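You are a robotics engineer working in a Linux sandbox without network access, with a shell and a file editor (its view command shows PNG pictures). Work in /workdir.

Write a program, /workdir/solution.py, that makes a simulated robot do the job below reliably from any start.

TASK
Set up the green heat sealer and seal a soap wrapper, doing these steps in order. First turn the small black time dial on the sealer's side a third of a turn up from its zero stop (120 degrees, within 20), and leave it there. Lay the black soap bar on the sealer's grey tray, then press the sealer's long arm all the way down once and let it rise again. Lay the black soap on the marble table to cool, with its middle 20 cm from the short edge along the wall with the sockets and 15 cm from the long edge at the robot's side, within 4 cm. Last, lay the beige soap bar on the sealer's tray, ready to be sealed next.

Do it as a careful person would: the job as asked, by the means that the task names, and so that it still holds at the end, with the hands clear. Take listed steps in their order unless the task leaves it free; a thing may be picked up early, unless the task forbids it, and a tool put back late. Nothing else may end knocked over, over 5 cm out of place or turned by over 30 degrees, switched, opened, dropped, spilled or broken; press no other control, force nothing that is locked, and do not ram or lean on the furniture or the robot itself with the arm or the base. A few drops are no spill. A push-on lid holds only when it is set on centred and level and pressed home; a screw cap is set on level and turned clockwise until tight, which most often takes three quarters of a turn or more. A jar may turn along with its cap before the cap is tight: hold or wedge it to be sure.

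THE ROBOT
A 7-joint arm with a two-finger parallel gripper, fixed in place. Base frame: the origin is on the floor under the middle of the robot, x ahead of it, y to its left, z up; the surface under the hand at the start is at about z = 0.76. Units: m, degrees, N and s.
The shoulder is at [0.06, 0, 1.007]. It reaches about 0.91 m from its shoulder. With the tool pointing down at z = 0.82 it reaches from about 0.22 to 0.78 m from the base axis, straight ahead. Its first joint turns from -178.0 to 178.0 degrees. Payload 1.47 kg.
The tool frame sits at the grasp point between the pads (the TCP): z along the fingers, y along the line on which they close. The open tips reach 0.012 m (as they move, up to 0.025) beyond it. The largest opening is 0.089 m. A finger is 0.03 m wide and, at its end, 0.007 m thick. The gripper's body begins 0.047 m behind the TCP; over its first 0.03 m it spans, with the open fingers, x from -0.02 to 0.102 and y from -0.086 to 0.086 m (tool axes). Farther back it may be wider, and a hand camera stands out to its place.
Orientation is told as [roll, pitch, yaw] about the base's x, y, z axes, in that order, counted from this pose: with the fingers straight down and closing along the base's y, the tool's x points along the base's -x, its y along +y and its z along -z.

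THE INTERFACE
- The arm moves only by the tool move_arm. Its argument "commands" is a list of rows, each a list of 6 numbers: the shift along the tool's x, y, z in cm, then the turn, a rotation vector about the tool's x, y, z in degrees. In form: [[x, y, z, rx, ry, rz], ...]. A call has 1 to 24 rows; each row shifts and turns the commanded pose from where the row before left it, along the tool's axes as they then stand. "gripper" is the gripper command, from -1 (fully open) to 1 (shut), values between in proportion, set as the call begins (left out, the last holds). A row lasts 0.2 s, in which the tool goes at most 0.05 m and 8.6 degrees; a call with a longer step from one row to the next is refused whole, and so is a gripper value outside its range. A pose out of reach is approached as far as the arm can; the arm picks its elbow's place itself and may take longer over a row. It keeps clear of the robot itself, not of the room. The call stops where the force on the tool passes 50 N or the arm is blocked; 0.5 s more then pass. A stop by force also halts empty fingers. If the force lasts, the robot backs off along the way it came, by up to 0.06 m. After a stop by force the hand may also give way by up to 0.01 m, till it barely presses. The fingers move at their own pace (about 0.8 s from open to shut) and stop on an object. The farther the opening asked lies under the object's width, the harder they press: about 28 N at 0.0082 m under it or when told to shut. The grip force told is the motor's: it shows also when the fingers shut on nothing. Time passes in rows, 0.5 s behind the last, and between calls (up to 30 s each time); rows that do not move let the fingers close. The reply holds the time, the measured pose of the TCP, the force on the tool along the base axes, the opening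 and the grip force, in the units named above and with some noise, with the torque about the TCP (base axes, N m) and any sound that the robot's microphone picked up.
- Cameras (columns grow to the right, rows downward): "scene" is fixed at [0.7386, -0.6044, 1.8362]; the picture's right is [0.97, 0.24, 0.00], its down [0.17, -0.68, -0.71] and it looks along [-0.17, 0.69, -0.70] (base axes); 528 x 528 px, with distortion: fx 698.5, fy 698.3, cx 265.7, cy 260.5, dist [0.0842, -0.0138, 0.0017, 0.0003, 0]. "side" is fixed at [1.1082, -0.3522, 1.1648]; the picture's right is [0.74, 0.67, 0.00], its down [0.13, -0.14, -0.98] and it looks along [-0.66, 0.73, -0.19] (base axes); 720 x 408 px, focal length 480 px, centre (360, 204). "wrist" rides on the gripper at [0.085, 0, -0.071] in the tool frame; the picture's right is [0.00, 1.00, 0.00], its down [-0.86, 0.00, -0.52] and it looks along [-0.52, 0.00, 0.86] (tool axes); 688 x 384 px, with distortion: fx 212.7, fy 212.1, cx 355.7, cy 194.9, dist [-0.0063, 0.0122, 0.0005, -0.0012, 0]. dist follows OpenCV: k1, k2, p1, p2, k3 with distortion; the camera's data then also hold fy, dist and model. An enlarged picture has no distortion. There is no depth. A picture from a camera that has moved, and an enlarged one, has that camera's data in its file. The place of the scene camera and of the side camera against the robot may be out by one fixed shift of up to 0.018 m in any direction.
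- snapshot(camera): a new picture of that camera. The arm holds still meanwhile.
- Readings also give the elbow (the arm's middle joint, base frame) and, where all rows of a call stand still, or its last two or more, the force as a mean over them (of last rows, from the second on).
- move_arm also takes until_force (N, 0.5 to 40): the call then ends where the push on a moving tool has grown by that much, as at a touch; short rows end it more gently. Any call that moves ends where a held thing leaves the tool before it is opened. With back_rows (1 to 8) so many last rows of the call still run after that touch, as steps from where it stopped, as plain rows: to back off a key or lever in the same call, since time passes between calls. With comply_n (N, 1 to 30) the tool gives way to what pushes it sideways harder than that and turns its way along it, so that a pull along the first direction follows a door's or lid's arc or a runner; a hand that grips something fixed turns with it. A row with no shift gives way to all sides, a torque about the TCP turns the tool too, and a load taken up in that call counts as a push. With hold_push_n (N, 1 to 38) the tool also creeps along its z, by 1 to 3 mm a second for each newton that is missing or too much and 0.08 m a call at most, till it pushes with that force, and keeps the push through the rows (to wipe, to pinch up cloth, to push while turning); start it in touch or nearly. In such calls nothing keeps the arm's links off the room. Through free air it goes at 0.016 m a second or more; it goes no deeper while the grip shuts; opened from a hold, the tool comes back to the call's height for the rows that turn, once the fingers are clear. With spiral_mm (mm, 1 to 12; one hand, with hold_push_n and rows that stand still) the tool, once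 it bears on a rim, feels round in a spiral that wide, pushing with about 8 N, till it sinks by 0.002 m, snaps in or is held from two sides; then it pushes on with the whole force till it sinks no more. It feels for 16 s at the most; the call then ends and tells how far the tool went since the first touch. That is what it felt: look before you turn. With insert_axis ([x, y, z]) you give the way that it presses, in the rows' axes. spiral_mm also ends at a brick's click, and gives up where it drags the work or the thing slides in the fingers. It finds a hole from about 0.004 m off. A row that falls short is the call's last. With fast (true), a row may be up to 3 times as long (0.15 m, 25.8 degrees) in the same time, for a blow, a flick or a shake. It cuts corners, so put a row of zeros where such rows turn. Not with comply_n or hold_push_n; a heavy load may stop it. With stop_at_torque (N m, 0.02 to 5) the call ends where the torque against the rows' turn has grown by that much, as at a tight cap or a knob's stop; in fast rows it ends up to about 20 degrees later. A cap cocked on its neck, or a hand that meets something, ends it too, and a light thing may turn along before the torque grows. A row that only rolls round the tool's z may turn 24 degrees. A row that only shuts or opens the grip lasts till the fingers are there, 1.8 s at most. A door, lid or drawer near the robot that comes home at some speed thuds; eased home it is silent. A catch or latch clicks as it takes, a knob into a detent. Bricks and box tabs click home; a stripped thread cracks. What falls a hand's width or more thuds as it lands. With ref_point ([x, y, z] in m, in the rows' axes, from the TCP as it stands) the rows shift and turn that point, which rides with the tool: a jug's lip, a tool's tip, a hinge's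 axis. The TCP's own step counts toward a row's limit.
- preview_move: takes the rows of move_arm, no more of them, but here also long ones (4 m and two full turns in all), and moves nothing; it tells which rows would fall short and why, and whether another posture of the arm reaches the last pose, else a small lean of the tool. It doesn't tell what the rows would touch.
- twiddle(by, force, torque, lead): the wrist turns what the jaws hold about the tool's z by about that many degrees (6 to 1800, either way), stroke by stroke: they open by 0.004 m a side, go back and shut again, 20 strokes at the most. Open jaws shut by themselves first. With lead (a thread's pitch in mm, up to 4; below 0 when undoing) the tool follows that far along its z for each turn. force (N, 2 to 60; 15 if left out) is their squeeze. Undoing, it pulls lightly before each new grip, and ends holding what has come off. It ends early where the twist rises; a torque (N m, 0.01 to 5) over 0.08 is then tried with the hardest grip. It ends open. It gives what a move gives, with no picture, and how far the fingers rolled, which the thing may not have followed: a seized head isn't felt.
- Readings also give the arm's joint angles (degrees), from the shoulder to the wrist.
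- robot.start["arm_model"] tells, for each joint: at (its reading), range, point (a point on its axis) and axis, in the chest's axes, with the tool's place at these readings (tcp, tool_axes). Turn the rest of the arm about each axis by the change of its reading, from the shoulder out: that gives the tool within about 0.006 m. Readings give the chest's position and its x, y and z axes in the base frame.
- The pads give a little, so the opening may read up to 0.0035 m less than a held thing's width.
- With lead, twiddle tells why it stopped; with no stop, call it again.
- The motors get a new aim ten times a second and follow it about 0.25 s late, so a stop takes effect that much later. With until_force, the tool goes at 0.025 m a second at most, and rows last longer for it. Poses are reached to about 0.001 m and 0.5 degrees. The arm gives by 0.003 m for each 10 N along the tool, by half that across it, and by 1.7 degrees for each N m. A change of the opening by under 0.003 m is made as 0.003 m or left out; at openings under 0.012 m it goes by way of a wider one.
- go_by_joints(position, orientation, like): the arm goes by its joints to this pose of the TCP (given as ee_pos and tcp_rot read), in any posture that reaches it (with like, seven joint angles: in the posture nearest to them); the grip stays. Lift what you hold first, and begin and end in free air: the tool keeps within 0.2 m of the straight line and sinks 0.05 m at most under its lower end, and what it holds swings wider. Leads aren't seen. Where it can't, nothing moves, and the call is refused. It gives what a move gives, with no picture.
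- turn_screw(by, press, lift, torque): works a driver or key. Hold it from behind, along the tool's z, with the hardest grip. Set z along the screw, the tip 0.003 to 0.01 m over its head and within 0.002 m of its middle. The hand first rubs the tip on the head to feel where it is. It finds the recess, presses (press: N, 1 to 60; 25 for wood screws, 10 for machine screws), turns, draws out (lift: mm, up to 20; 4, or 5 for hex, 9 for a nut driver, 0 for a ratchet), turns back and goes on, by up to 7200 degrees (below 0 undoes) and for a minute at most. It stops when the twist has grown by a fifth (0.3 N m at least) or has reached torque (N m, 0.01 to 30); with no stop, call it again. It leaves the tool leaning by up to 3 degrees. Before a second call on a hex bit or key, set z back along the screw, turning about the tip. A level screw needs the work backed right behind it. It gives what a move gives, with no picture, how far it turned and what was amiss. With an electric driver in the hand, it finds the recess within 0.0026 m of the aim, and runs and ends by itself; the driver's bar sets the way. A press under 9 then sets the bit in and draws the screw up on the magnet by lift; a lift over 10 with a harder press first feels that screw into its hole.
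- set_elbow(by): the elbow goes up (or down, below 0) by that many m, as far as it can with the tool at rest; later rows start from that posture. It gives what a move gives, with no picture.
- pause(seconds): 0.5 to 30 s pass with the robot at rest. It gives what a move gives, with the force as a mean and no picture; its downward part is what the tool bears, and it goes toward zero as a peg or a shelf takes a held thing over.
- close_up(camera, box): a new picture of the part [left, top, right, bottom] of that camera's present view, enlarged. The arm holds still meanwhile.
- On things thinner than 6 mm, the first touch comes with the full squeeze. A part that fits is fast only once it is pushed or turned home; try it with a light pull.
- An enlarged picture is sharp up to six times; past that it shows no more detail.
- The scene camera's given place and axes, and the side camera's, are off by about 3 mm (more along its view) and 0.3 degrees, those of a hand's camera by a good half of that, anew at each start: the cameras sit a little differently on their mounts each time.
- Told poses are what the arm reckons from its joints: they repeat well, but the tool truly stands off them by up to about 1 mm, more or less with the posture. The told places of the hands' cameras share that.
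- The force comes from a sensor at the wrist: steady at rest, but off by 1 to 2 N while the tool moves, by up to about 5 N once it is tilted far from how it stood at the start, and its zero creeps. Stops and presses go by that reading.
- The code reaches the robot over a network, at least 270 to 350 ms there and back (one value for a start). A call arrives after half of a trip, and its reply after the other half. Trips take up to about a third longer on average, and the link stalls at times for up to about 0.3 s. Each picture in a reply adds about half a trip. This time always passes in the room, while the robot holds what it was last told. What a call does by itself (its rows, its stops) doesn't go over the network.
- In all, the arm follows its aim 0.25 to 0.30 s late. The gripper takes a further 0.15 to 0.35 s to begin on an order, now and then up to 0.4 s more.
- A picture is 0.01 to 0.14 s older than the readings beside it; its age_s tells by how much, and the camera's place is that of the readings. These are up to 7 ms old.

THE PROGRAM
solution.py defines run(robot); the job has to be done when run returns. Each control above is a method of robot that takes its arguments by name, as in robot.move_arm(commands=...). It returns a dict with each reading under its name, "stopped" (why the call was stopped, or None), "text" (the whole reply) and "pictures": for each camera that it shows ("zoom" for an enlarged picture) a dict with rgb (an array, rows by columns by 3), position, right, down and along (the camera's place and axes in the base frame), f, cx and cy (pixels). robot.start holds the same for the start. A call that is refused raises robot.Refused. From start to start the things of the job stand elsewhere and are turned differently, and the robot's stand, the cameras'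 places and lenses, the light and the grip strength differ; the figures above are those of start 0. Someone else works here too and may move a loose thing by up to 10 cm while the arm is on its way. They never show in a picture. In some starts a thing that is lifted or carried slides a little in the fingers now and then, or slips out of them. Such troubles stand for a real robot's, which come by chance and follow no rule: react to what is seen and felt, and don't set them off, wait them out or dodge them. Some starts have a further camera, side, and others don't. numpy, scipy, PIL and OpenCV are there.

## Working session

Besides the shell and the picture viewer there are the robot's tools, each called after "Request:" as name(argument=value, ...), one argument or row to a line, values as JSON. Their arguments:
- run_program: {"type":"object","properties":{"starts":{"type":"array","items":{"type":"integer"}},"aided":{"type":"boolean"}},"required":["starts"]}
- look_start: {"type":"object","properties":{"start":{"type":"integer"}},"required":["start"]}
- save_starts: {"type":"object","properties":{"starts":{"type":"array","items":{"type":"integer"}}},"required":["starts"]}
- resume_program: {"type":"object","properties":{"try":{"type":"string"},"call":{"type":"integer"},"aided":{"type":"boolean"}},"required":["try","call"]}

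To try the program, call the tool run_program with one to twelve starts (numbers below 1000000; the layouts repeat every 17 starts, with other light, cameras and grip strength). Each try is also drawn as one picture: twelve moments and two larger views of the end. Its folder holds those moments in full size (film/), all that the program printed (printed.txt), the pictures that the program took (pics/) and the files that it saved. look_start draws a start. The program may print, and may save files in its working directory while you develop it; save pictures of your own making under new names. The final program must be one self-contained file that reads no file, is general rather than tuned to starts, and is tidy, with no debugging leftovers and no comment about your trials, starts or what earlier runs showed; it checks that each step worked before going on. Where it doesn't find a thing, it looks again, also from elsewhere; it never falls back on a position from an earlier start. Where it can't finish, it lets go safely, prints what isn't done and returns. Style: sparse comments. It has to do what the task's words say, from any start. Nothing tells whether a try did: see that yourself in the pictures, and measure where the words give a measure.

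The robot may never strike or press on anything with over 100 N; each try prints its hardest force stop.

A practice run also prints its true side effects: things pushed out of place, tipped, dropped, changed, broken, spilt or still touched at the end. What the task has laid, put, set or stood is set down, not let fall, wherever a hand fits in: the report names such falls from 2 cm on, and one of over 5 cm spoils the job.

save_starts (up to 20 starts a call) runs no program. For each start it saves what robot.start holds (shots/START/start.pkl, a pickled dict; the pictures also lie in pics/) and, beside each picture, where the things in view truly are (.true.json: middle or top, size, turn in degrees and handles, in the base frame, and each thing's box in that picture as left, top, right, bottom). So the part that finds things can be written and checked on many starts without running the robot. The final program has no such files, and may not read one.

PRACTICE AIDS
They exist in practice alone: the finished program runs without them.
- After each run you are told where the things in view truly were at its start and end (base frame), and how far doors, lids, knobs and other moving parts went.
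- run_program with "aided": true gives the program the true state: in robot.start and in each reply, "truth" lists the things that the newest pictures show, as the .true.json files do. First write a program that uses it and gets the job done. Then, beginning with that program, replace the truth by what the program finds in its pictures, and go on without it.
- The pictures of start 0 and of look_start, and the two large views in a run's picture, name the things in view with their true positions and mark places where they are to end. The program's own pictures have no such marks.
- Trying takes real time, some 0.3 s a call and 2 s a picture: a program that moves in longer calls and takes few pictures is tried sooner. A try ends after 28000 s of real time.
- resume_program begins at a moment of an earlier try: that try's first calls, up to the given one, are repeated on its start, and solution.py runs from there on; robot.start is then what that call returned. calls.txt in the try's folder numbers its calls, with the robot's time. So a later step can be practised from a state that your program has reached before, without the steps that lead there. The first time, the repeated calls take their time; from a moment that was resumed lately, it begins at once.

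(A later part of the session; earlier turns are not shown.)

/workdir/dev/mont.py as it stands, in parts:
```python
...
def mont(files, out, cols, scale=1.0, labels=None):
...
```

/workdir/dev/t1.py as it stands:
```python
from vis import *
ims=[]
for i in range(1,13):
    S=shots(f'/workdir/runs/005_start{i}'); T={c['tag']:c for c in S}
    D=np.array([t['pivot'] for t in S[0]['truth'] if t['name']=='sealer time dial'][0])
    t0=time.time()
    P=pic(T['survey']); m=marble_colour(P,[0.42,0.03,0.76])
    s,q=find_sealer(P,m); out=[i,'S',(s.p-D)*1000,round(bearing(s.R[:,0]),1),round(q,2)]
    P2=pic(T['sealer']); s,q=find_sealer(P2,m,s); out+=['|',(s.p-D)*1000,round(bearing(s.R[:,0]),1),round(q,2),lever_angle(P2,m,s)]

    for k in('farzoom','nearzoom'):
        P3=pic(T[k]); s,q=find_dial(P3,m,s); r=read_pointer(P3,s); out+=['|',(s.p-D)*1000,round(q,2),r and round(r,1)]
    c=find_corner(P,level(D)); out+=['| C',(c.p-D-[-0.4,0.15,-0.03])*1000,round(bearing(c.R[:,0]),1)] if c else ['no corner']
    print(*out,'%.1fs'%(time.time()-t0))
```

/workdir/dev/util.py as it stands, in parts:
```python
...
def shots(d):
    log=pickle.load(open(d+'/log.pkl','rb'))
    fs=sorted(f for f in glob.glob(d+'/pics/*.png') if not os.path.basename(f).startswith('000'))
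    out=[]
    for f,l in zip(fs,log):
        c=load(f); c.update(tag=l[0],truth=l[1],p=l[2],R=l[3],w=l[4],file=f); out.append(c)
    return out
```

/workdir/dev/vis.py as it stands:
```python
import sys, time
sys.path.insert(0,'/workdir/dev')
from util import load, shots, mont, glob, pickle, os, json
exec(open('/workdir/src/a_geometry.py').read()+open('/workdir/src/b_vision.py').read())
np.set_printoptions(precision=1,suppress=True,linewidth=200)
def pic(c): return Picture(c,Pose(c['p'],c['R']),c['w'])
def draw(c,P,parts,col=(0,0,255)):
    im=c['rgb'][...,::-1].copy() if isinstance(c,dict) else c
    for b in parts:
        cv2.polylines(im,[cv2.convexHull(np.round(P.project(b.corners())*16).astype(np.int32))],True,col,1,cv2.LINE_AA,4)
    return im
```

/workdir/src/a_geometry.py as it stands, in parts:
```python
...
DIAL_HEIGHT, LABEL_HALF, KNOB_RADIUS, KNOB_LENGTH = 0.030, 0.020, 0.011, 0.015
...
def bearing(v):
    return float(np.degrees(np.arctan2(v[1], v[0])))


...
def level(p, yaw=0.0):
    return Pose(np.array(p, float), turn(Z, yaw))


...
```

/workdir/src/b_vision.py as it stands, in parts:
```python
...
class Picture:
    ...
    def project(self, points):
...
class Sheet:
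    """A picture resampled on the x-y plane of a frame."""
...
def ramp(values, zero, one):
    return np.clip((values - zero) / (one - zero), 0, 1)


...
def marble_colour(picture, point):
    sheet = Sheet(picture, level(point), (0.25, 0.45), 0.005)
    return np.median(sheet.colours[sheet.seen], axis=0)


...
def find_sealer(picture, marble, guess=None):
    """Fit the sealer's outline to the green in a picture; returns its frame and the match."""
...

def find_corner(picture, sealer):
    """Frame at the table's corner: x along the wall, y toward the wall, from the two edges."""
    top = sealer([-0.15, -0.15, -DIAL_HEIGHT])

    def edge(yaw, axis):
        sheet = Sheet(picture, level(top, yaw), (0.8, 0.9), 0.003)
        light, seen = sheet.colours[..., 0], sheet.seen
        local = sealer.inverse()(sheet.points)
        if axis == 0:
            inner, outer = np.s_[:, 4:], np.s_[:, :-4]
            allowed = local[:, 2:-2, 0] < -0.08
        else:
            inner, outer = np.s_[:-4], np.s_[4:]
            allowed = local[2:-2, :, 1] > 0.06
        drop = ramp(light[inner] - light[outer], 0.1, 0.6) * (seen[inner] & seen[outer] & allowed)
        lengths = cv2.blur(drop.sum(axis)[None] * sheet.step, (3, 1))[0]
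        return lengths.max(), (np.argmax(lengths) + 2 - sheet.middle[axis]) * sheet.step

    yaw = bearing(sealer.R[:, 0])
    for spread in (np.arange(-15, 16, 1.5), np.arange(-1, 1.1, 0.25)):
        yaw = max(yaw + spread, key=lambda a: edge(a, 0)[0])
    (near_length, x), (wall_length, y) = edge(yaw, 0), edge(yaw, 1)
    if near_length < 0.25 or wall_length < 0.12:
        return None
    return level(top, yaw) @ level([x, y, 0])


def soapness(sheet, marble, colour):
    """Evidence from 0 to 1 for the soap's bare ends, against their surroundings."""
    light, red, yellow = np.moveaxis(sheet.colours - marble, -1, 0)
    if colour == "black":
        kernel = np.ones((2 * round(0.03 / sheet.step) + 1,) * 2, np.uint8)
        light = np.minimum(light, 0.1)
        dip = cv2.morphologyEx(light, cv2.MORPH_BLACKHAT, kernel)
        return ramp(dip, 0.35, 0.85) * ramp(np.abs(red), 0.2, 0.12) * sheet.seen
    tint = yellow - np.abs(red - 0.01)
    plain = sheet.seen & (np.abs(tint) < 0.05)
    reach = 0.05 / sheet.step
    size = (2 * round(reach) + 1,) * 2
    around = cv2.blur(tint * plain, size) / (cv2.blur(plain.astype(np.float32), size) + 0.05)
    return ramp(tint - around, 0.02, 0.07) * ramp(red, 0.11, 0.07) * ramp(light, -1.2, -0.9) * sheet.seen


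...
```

View /workdir/dev/m1.png

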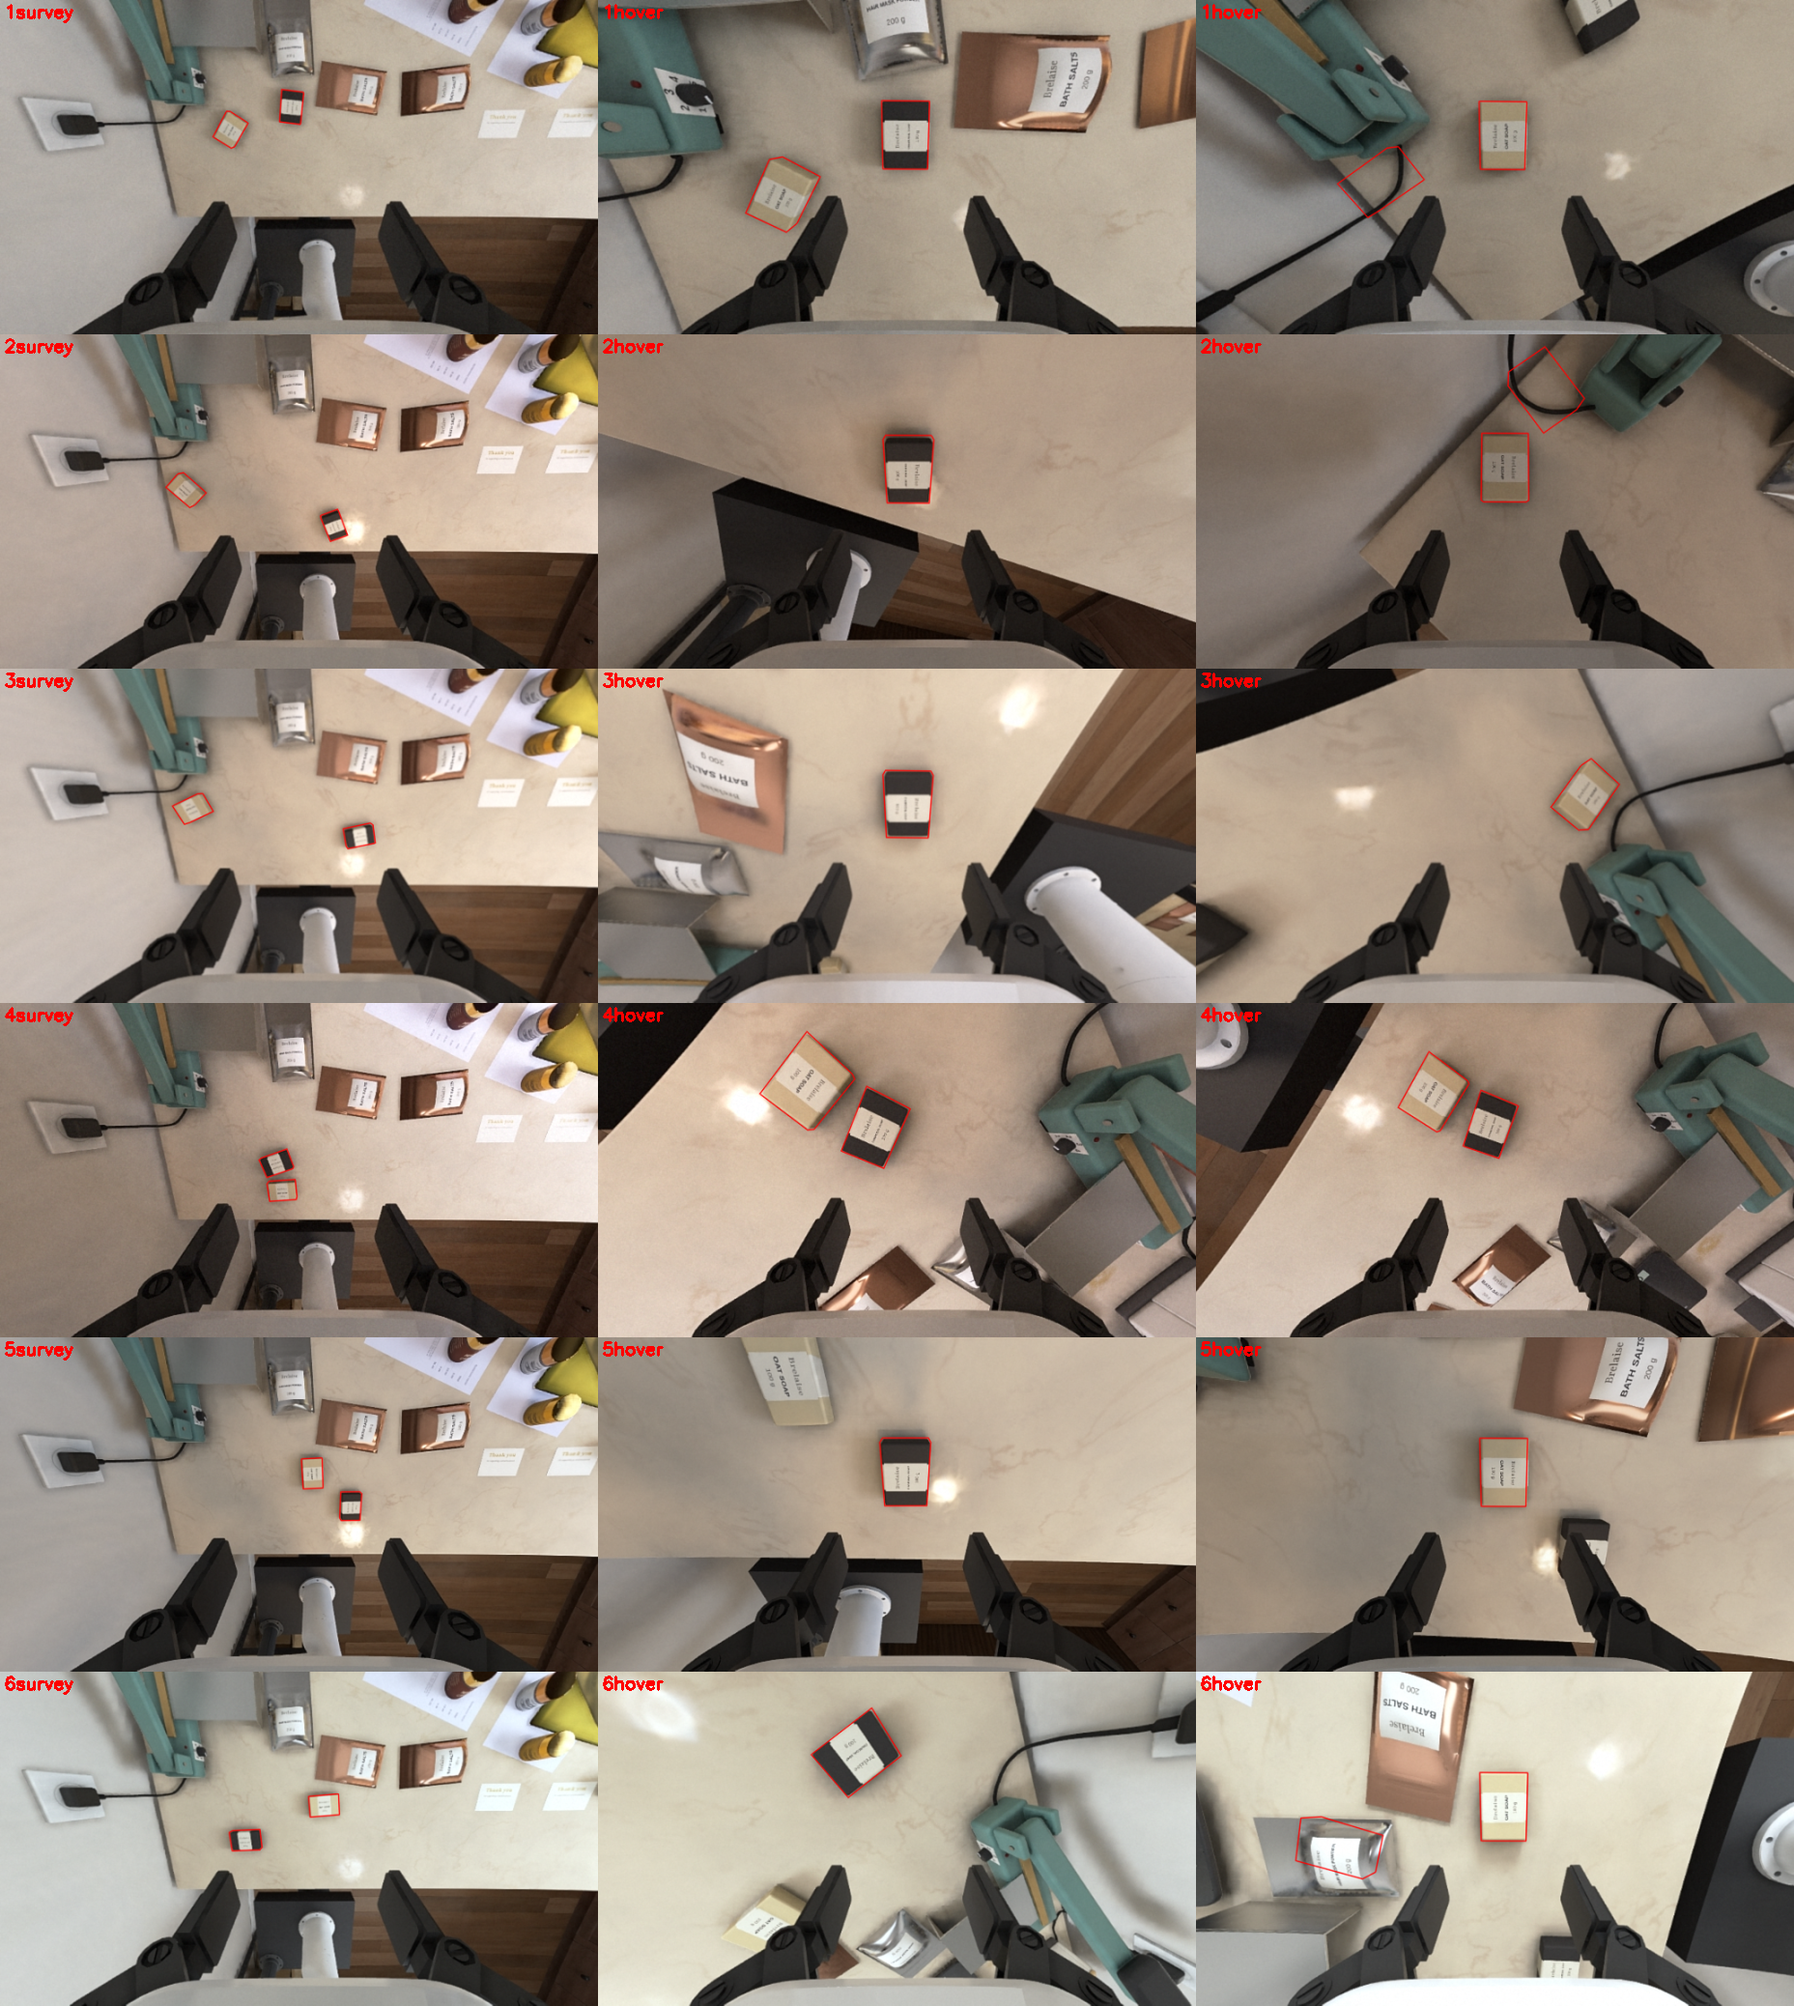

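```bash
cd /workdir/dev && cat > t11.py <<'EOF'
from vis import *
for i in range(1,13):
    S=shots(f'/workdir/runs/005_start{i}'); c=S[0]
    D=np.array([t['pivot'] for t in S[0]['truth'] if t['name']=='sealer time dial'][0])
    P=pic(c)
    sh=Sheet(P,level(D+[-0.27,0.15,-0.03]),(0.22,0.09),0.003)
    prof=np.median(sh.colours,axis=1)[::2]; prof-=prof[0]
    print(i,'L',np.round(prof[:,0]*100).astype(int),'Y',np.round(prof[:,2]*100).astype(int))
EOF
python t11.py
```

```text
1 L [  0   0   0   0   0  -1  -4  -6 -35 -60 -28   4  11  14  14  15] Y [  0   0   0   0   0   0   0   0  -2  -5  -8 -10 -10  -9  -9  -9]
2 L [  0   0   0   0  -2  -5  -7 -26 -45 -29  -2   6   9  10  10  10] Y [  0   0   0   1   1   1   0  -1  -4  -7 -10 -11 -11 -10 -10 -10]
3 L [  0   0   0   0  -1  -4  -7 -33 -50 -24   0   7  10  11  11  11] Y [ 0  0  0  0  0  1  0 -1 -4 -8 -9 -9 -9 -9 -8 -8]
4 L [  0   0   0   0   0  -2  -5  -9 -35 -36 -21  -8  -3   1   1   0] Y [ 0  0  0  0  1  1  1  0 -3 -6 -7 -7 -7 -6 -6 -5]
5 L [  0   0   0   0   0  -2  -4  -8 -42 -44 -17   0   5   8   8   8] Y [  0   0   0   0   0   0   1   0   0  -4  -8 -11 -11 -10 -10 -10]
6 L [  0   0   0   0  -1  -2  -5 -13 -61 -60 -11   6  10  11  12  12] Y [  0   0   0   0   0   0   0  -1  -3  -6  -9 -10 -10 -10 -10  -9]
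7 L [  0   0   0   0  -1  -3  -6 -26 -61 -39  -4   6  10  10  11  11] Y [ 0  0  0  0  0  1  0  0 -2 -6 -9 -9 -8 -8 -8 -7]
8 L [  0   0   0   0  -1  -3  -6 -25 -78 -63  -2  11  13  14  15  15] Y [  0   0   0   0   0   0   0  -1  -1  -5 -10 -11 -11 -11 -10 -10]
9 L [  0  -1   0   0  -1  -2  -5 -13 -53 -46  -9   4   9  10  11  11] Y [ 0  0  0  0  0  0  0 -1 -2 -5 -9 -9 -9 -9 -9 -8]
10 L [  0   0   1   1  -1  -3  -6 -26 -66 -48  -4   9  11  13  14  14] Y [ 0  0  0  0  0  0  0 -1 -2 -6 -8 -9 -8 -8 -8 -8]
11 L [  0   0   0   0  -1  -4  -6 -37 -93 -61   4  14  16  17  18  19] Y [ 0  0  0  0  0  0  0  1  2 -5 -9 -9 -9 -9 -9 -8]
12 L [  0   0   0   1  -1  -4  -8 -42 -57 -26   3  10  12  12  12  13] Y [ 0  0  0  1  1  1  0  2 -1 -6 -9 -9 -9 -9 -8 -8]
```

```bash
cd /workdir && python - <<'EOF'
s=open('src/b_vision.py').read()
s=s.replace('''            inner, outer = np.s_[:-4], np.s_[4:]
''','''            inner, outer = np.s_[:-4], np.s_[4:]
            light = light + 2 * sheet.colours[..., 2]
''')
s=s.replace("wall_length < 0.12","wall_length < 0.08")
open('src/b_vision.py','w').write(s)
EOF
cd dev && python t1.py | sed 's/.*| C/C/' | tr '\n' ' '; echo; python t10.py
```

```text
C [ 1.  3. -0.] 0.0 0.7s C [-4.6 -5.2 -0. ] 0.5 0.6s C [-1.6 -5.2 -0. ] 0.5 0.7s C [ 1. -0. -0.] 0.0 0.7s C [-0.3 -1.1 -0. ] 0.2 0.7s C [ 1. -0. -0.] 0.0 0.7s C [ 1. -3. -0.] 0.0 0.7s C [ 5.3  1.1 -0. ] -0.2 0.7s C [-2.9 -3.3 -0. ] 0.8 0.7s C [-1.6 -5.2 -0. ] 0.5 0.7s C [-0.3 -4.1 -0. ] 0.2 0.6s C [-11.4 -11.6  -0. ] 1.2 0.7s 
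1
   tray black h-6 tw-15 t18 w0.055 o0.077 held [-0.002  0.     0.018] cr 0.13 -> h30 tw11 t18 [ 0.132 -0.073  0.04 ] c 0.32 n 20 maxz 0.093 wall 0.185 unreach 0 0.4s 0.0s
   cool black h29 tw11 t18 w0.055 o0.077 held [-0.002  0.     0.018] cr 0.02 -> h45 tw5 t18 [-0.25  -0.049 -0.018] c 0.00 n 18 maxz 0.087 wall 0.152 unreach 0 0.0s 0.0s
   tray beige h-34 tw-63 t18 w0.055 o0.077 held [-0.002  0.     0.018] cr 0.00 -> h30 tw11 t18 [ 0.132 -0.073  0.04 ] c 0.35 n 25 maxz 0.093 wall 0.131 unreach 0 0.4s 0.0s
2
   tray black h-158 tw-149 t18 w0.055 o0.077 held [-0.002  0.     0.018] cr 0.64 -> h30 tw12 t18 [ 0.131 -0.074  0.04 ] c 0.41 n 44 maxz 0.093 wall 0.121 unreach 0 1.0s 0.0s
   cool black h30 tw12 t18 w0.055 o0.077 held [-0.002  0.     0.018] cr 0.00 -> h45 tw15 t18 [-0.258 -0.127 -0.018] c 0.00 n 19 maxz 0.088 wall 0.132 unreach 0 0.0s 0.0s
   tray beige NO PLAN 0.1s
   spare beige NO PLAN 0.1s
   tray beige NO PLAN 0.1s
3
   tray black h102 tw121 t18 w0.055 o0.077 held [-0.002  0.     0.018] cr 0.00 -> h30 tw12 t18 [ 0.131 -0.074  0.04 ] c 0.37 n 38 maxz 0.093 wall 0.182 unreach 0 0.7s 0.0s
   cool black h29 tw12 t18 w0.055 o0.077 held [-0.002  0.     0.018] cr 0.00 -> h45 tw7 t18 [-0.246 -0.054 -0.018] c 0.00 n 18 maxz 0.087 wall 0.152 unreach 0 0.0s 0.0s
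   tray beige h23 tw-16 t26 w0.080 o0.089 held [-0.003  0.     0.012] cr 0.00 -> h29 tw12 t26 [ 0.131 -0.074  0.04 ] c 0.32 n 23 maxz 0.093 wall 0.065 unreach 0 0.6s 0.0s
4
   tray black h109 tw90 t18 w0.055 o0.077 held [-0.002  0.     0.018] cr 0.64 -> h30 tw11 t18 [ 0.131 -0.073  0.04 ] c 0.35 n 27 maxz 0.093 wall 0.182 unreach 0 1.2s 0.0s
   cool black h29 tw11 t18 w0.055 o0.077 held [-0.002  0.     0.018] cr 0.01 -> h45 tw6 t18 [-0.247 -0.051 -0.018] c 0.00 n 18 maxz 0.087 wall 0.151 unreach 0 0.0s 0.0s
   tray beige h94 tw72 t18 w0.055 o0.077 held [-0.002 -0.     0.018] cr 0.00 -> h30 tw11 t18 [ 0.131 -0.073  0.04 ] c 0.34 n 27 maxz 0.093 wall 0.182 unreach 0 0.7s 0.0s
5
   tray black h0 tw16 t18 w0.055 o0.077 held [-0.002 -0.     0.018] cr 0.00 -> h30 tw11 t18 [ 0.133 -0.071  0.04 ] c 0.30 n 23 maxz 0.093 wall 0.181 unreach 0 0.2s 0.0s
   cool black h30 tw11 t18 w0.055 o0.077 held [-0.002  0.     0.018] cr 0.05 -> h45 tw6 t18 [-0.251 -0.052 -0.018] c 0.00 n 18 maxz 0.087 wall 0.152 unreach 0 0.0s 0.0s
   tray beige h2 tw0 t18 w0.055 o0.077 held [-0.002  0.     0.018] cr 0.00 -> h30 tw11 t18 [ 0.133 -0.071  0.04 ] c 0.31 n 19 maxz 0.093 wall 0.181 unreach 0 0.3s 0.0s
6
   tray black h92 tw60 t18 w0.055 o0.077 held [-0.002  0.     0.018] cr 0.00 -> h30 tw11 t18 [ 0.131 -0.074  0.04 ] c 0.33 n 22 maxz 0.093 wall 0.186 unreach 0 0.6s 0.0s
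   cool black h29 tw11 t18 w0.055 o0.077 held [-0.002  0.     0.018] cr 0.00 -> h45 tw6 t18 [-0.249 -0.052 -0.018] c 0.00 n 18 maxz 0.087 wall 0.152 unreach 0 0.0s 0.0s
   tray beige h-85 tw-84 t18 w0.055 o0.077 held [-0.002  0.     0.018] cr 0.00 -> h30 tw11 t18 [ 0.131 -0.074  0.04 ] c 0.37 n 32 maxz 0.093 wall 0.157 unreach 0 0.7s 0.0s
7
   tray black h-42 tw-56 t26 w0.055 o0.077 held [-0.003  0.     0.019] cr 0.00 -> h30 tw15 t26 [ 0.131 -0.061  0.04 ] c 0.31 n 27 maxz 0.093 wall 0.149 unreach 0 0.7s 0.0s
   cool black h30 tw16 t45 w0.055 o0.077 held [-0.007 -0.     0.019] cr 0.05 -> h45 tw16 t45 [-0.247 -0.051 -0.018] c 0.00 n 18 maxz 0.087 wall 0.174 unreach 0 0.0s 0.0s
   tray beige h51 tw31 t26 w0.055 o0.077 held [-0.003 -0.     0.019] cr 0.02 -> h29 tw15 t26 [ 0.131 -0.061  0.04 ] c 0.27 n 17 maxz 0.093 wall 0.174 unreach 0 0.3s 0.0s
8
   tray black h-21 tw-40 t26 w0.055 o0.077 held [-0.003  0.     0.019] cr 0.00 -> h30 tw15 t26 [ 0.132 -0.06   0.04 ] c 0.33 n 25 maxz 0.093 wall 0.173 unreach 0 0.5s 0.0s
   cool black h30 tw15 t45 w0.055 o0.077 held [-0.007 -0.     0.019] cr 0.09 -> h45 tw16 t45 [-0.248 -0.05  -0.018] c 0.00 n 18 maxz 0.087 wall 0.174 unreach 0 0.0s 0.0s
   tray beige h-82 tw-70 t26 w0.055 o0.077 held [-0.003  0.     0.019] cr 0.00 -> h30 tw15 t26 [ 0.132 -0.06   0.04 ] c 0.35 n 32 maxz 0.093 wall 0.130 unreach 0 0.6s 0.0s
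9
   tray black h-22 tw-28 t18 w0.055 o0.077 held [-0.002  0.     0.018] cr 0.00 -> h30 tw11 t18 [ 0.132 -0.073  0.04 ] c 0.33 n 22 maxz 0.093 wall 0.186 unreach 0 0.4s 0.0s
   cool black h30 tw11 t18 w0.055 o0.077 held [-0.002  0.     0.018] cr 0.01 -> h45 tw6 t18 [-0.251 -0.054 -0.018] c 0.00 n 18 maxz 0.087 wall 0.152 unreach 0 0.0s 0.0s
   tray beige h-117 tw-144 t18 w0.055 o0.077 held [-0.002  0.     0.018] cr 0.00 -> h30 tw11 t18 [ 0.132 -0.073  0.04 ] c 0.41 n 40 maxz 0.093 wall 0.156 unreach 0 0.7s 0.0s
10
   tray black h63 tw84 t18 w0.055 o0.077 held [-0.002  0.     0.018] cr 0.00 -> h29 tw19 t18 [ 0.133 -0.07   0.04 ] c 0.35 n 29 maxz 0.093 wall 0.183 unreach 0 0.9s 0.0s
   cool black h29 tw19 t18 w0.055 o0.077 held [-0.002  0.     0.018] cr 0.06 -> h45 tw20 t18 [-0.254 -0.054 -0.018] c 0.00 n 18 maxz 0.087 wall 0.152 unreach 0 0.0s 0.0s
   tray beige h122 tw121 t18 w0.055 o0.077 held [-0.002  0.     0.018] cr 0.00 -> h29 tw19 t18 [ 0.133 -0.07   0.04 ] c 0.37 n 33 maxz 0.093 wall 0.183 unreach 0 0.6s 0.0s
11
   tray black h1 tw0 t18 w0.055 o0.077 held [-0.002 -0.     0.018] cr 0.00 -> h29 tw16 t18 [ 0.124 -0.069  0.04 ] c 0.41 n 18 maxz 0.093 wall 0.179 unreach 0 0.3s 0.0s
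   cool black h29 tw16 t18 w0.055 o0.077 held [-0.002  0.     0.018] cr 0.08 -> h45 tw16 t18 [-0.248 -0.051 -0.018] c 0.00 n 18 maxz 0.087 wall 0.152 unreach 0 0.0s 0.0s
   tray beige h71 tw50 t26 w0.055 o0.077 held [-0.003  0.     0.019] cr 0.00 -> h45 tw31 t26 [ 0.134 -0.068  0.04 ] c 0.31 n 17 maxz 0.093 wall 0.179 unreach 0 0.3s 0.0s
12
   tray black h9 tw-3 t-12 w0.055 o0.077 held [0.001 0.    0.017] cr 0.00 -> h-120 tw-133 t-12 [ 0.131 -0.073  0.04 ] c 0.39 n 38 maxz 0.093 wall 0.192 unreach 0 0.2s 0.0s
   cool black h59 tw46 t26 w0.055 o0.077 held [-0.003 -0.     0.019] cr 0.00 -> h74 tw43 t26 [-0.255 -0.053 -0.018] c 0.00 n 18 maxz 0.087 wall 0.152 unreach 0 0.0s 0.0s
   tray beige h1 tw-4 t18 w0.055 o0.077 held [-0.002  0.     0.018] cr 0.00 -> h29 tw16 t18 [ 0.131 -0.073  0.04 ] c 0.32 n 17 maxz 0.093 wall 0.187 unreach 0 0.3s 0.0s
```

```bash
cd /workdir/dev && cat > t11.py <<'EOF'
from vis import *
S=shots(f'/workdir/runs/005_start2'); c=S[0]
P=pic(c); m=marble_colour(P,[0.42,0.03,0.76]); s,q=find_sealer(P,m); print(s.p*1000,bearing(s.R[:,0]),q)
co=find_corner(P,s); print(co.p*1000,bearing(co.R[:,0]))
sh=Sheet(P,level(s([-0.15,-0.15,-0.03]),bearing(co.R[:,0])),(0.8,0.9),0.003)
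light=sh.colours[...,0]+2*sh.colours[...,2]
d=ramp(light[:-4]-light[4:],0.1,0.6)*(sh.seen[:-4]&sh.seen[4:])
print(np.round(d.sum(1)*3)[215:265])
mont([cv2.remap(c['rgb'][...,::-1],P.project(sh.points).astype(np.float32),None,cv2.INTER_CUBIC)[::-1].copy(),(d[::-1,:,None].repeat(3,2)*255).astype(np.uint8)],'m1.png',2,2)
EOF
python t11.py
```

```text
[617.1 297.  790. ] -0.7288186956356685 0.9012539053265651
[201.5 363.7 760. ] 2.2711813043643314
[  9.  14.  17.  17.  17.  19.  56. 154. 173. 150. 125.  38.   8.   6.   7.   6.   6.   4.   6.   8.  11.  17.  29.  39.  37.  16.  10.   9.   9.  36.  88. 126. 153. 155. 131.  92.  41.   5.   0.
   0.   0.   0.   0.   0.   0.   0.   0.   0.   0.   0.]
```

View /workdir/dev/m1.png

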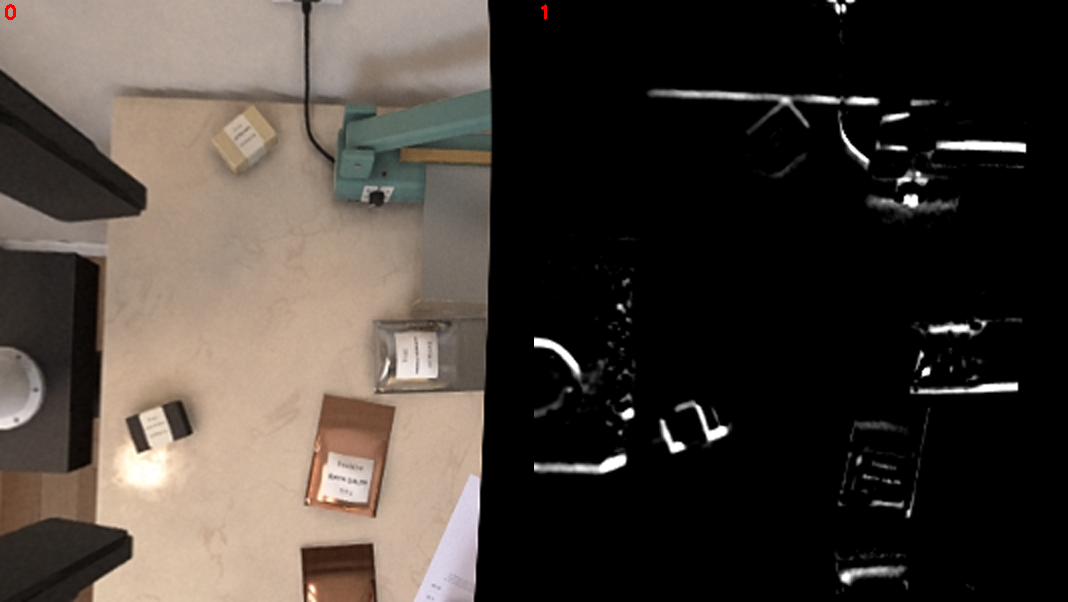

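```bash
cd /workdir && python - <<'EOF'
s=open('src/b_vision.py').read()
a=s.index('def find_corner'); b=s.index('def soapness')
s=s[:a]+'''def find_corner(picture, sealer):
    """Frame at the table's corner, x along the wall and y toward it, from the two edges; or None."""
    def near_edge(yaw):
        sheet = Sheet(picture, level(sealer([-0.35, -0.25, -DIAL_HEIGHT]), yaw), (0.5, 0.8), 0.002)
        light, seen = sheet.colours[..., 0], sheet.seen
        rise = ramp(light[:, 4:] - light[:, :-4], 0.2, 0.8) * (seen[:, 4:] & seen[:, :-4])
        lengths = cv2.GaussianBlur(rise.sum(0)[None] * sheet.step, (7, 1), 0)[0]
        offset = (np.argmax(lengths) + 2 - sheet.middle[0]) * sheet.step
        return lengths @ lengths, lengths.max(), sheet.frame @ level([offset, 0, 0])

    yaw = bearing(sealer.R[:, 0])
    for spread in (np.arange(-15, 16, 1.5), np.arange(-1, 1.1, 0.25)):
        yaw = max(yaw + spread, key=lambda a: near_edge(a)[0])
    _, length, edge = near_edge(yaw)

    # The marble is brighter and warmer than the gap behind it.
    sheet = Sheet(picture, edge @ level([0.15, 0.37, 0]), (0.26, 0.36), 0.002)
    warmth = sheet.colours @ [1, 0, 2]
    drops = np.median((warmth[:-5] - warmth[5:]) * (sheet.seen[:-5] & sheet.seen[5:]), axis=1)
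    if length < 0.22 or drops.max() < 0.15:
        return None
    return sheet.frame @ level([-0.15, (np.argmax(drops) + 2.5 - sheet.middle[1]) * sheet.step, 0])


'''+s[b:]
open('src/b_vision.py','w').write(s)
EOF
cd dev && cat > t11.py <<'EOF'
from vis import *
for i in range(1,13):
    S=shots(f'/workdir/runs/005_start{i}'); c=S[0]
    D=np.array([t['pivot'] for t in S[0]['truth'] if t['name']=='sealer time dial'][0])
    P=pic(c); m=marble_colour(P,[0.42,0.03,0.76]); s,_=find_sealer(P,m); out=[]
    for ss in (s,level(D+[0.03,-0.05,0],8),level(D+[-0.08,0.03,0],-10)):
        co=find_corner(P,ss); out+=[(co.p-D-[-0.4,0.15,-0.03])[:2]*1000,round(bearing(co.R[:,0]),1)] if co else [None]
    print(i,*out)
EOF
python t11.py; python t10.py | grep -A4 '^2$'
```

```text
1 [-7.2  1.4] 0.7 [-8.3  1.1] 0.8 [-4.8  2.1] 0.5
2 [-9.3 -4.2] 0.8 [-8.2 -4.9] 0.8 [-8.  -5.6] 0.8
3 [-4.6 -5.3] 0.6 [-6.2 -4.9] 0.8 [-1.4 -4.1] 0.3
4 [-7.6 -1.8] 0.7 [-8.3 -2.9] 0.8 [-4.7 -1.9] 0.5
5 [-11.3  -2.6] 1.1 [-8.3 -0.9] 0.8 [-8.1 -1.6] 0.8
6 [-10.1  -3.2] 1.0 [-8.3 -2.9] 0.8 [-8.1 -1.6] 0.8
7 [ 3.2 -1.6] -0.1 [ 2.2 -1.3] 0.0 [ 0.6 -2.1] 0.3
8 [ 4.9 -1.6] -0.1 [ 2.2 -1.3] 0.0 [ 3.9 -0.4] 0.0
9 [-8.7 -4.6] 1.1 [-8.4 -3.4] 1.0 [-7.4 -3.3] 1.0
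10 [-10.1  -4.6] 1.1 [-8.4 -5.4] 1.0 [-10.6  -5.1] 1.3
11 [-0.6 -3.2] 0.1 [ 0.2 -1.3] 0.0 [-0.1 -2.4] 0.0
12 [-7.7 -5.2] 0.6 [-8.1 -6.4] 0.5 [-5.4 -4.1] 0.3
2
   tray black h-158 tw-150 t18 w0.055 o0.077 held [0.01  0.    0.021] cr 0.32 -> h30 tw11 t18 [ 0.131 -0.062  0.04 ] c 0.37 n 45 maxz 0.093 wall 0.156 unreach 0 0.8s 0.0s
   cool black h30 tw11 t45 w0.055 o0.077 held [-0.007 -0.     0.019] cr 0.04 -> h75 tw36 t45 [-0.254 -0.049 -0.018] c 0.02 n 21 maxz 0.087 wall 0.176 unreach 0 0.1s 0.0s
   tray beige h43 tw-2 t26 w0.055 o0.077 held [-0.003 -0.     0.019] cr 0.00 -> h29 tw11 t26 [ 0.131 -0.062  0.04 ] c 0.27 n 22 maxz 0.093 wall 0.060 unreach 0 0.3s 0.0s
3
```

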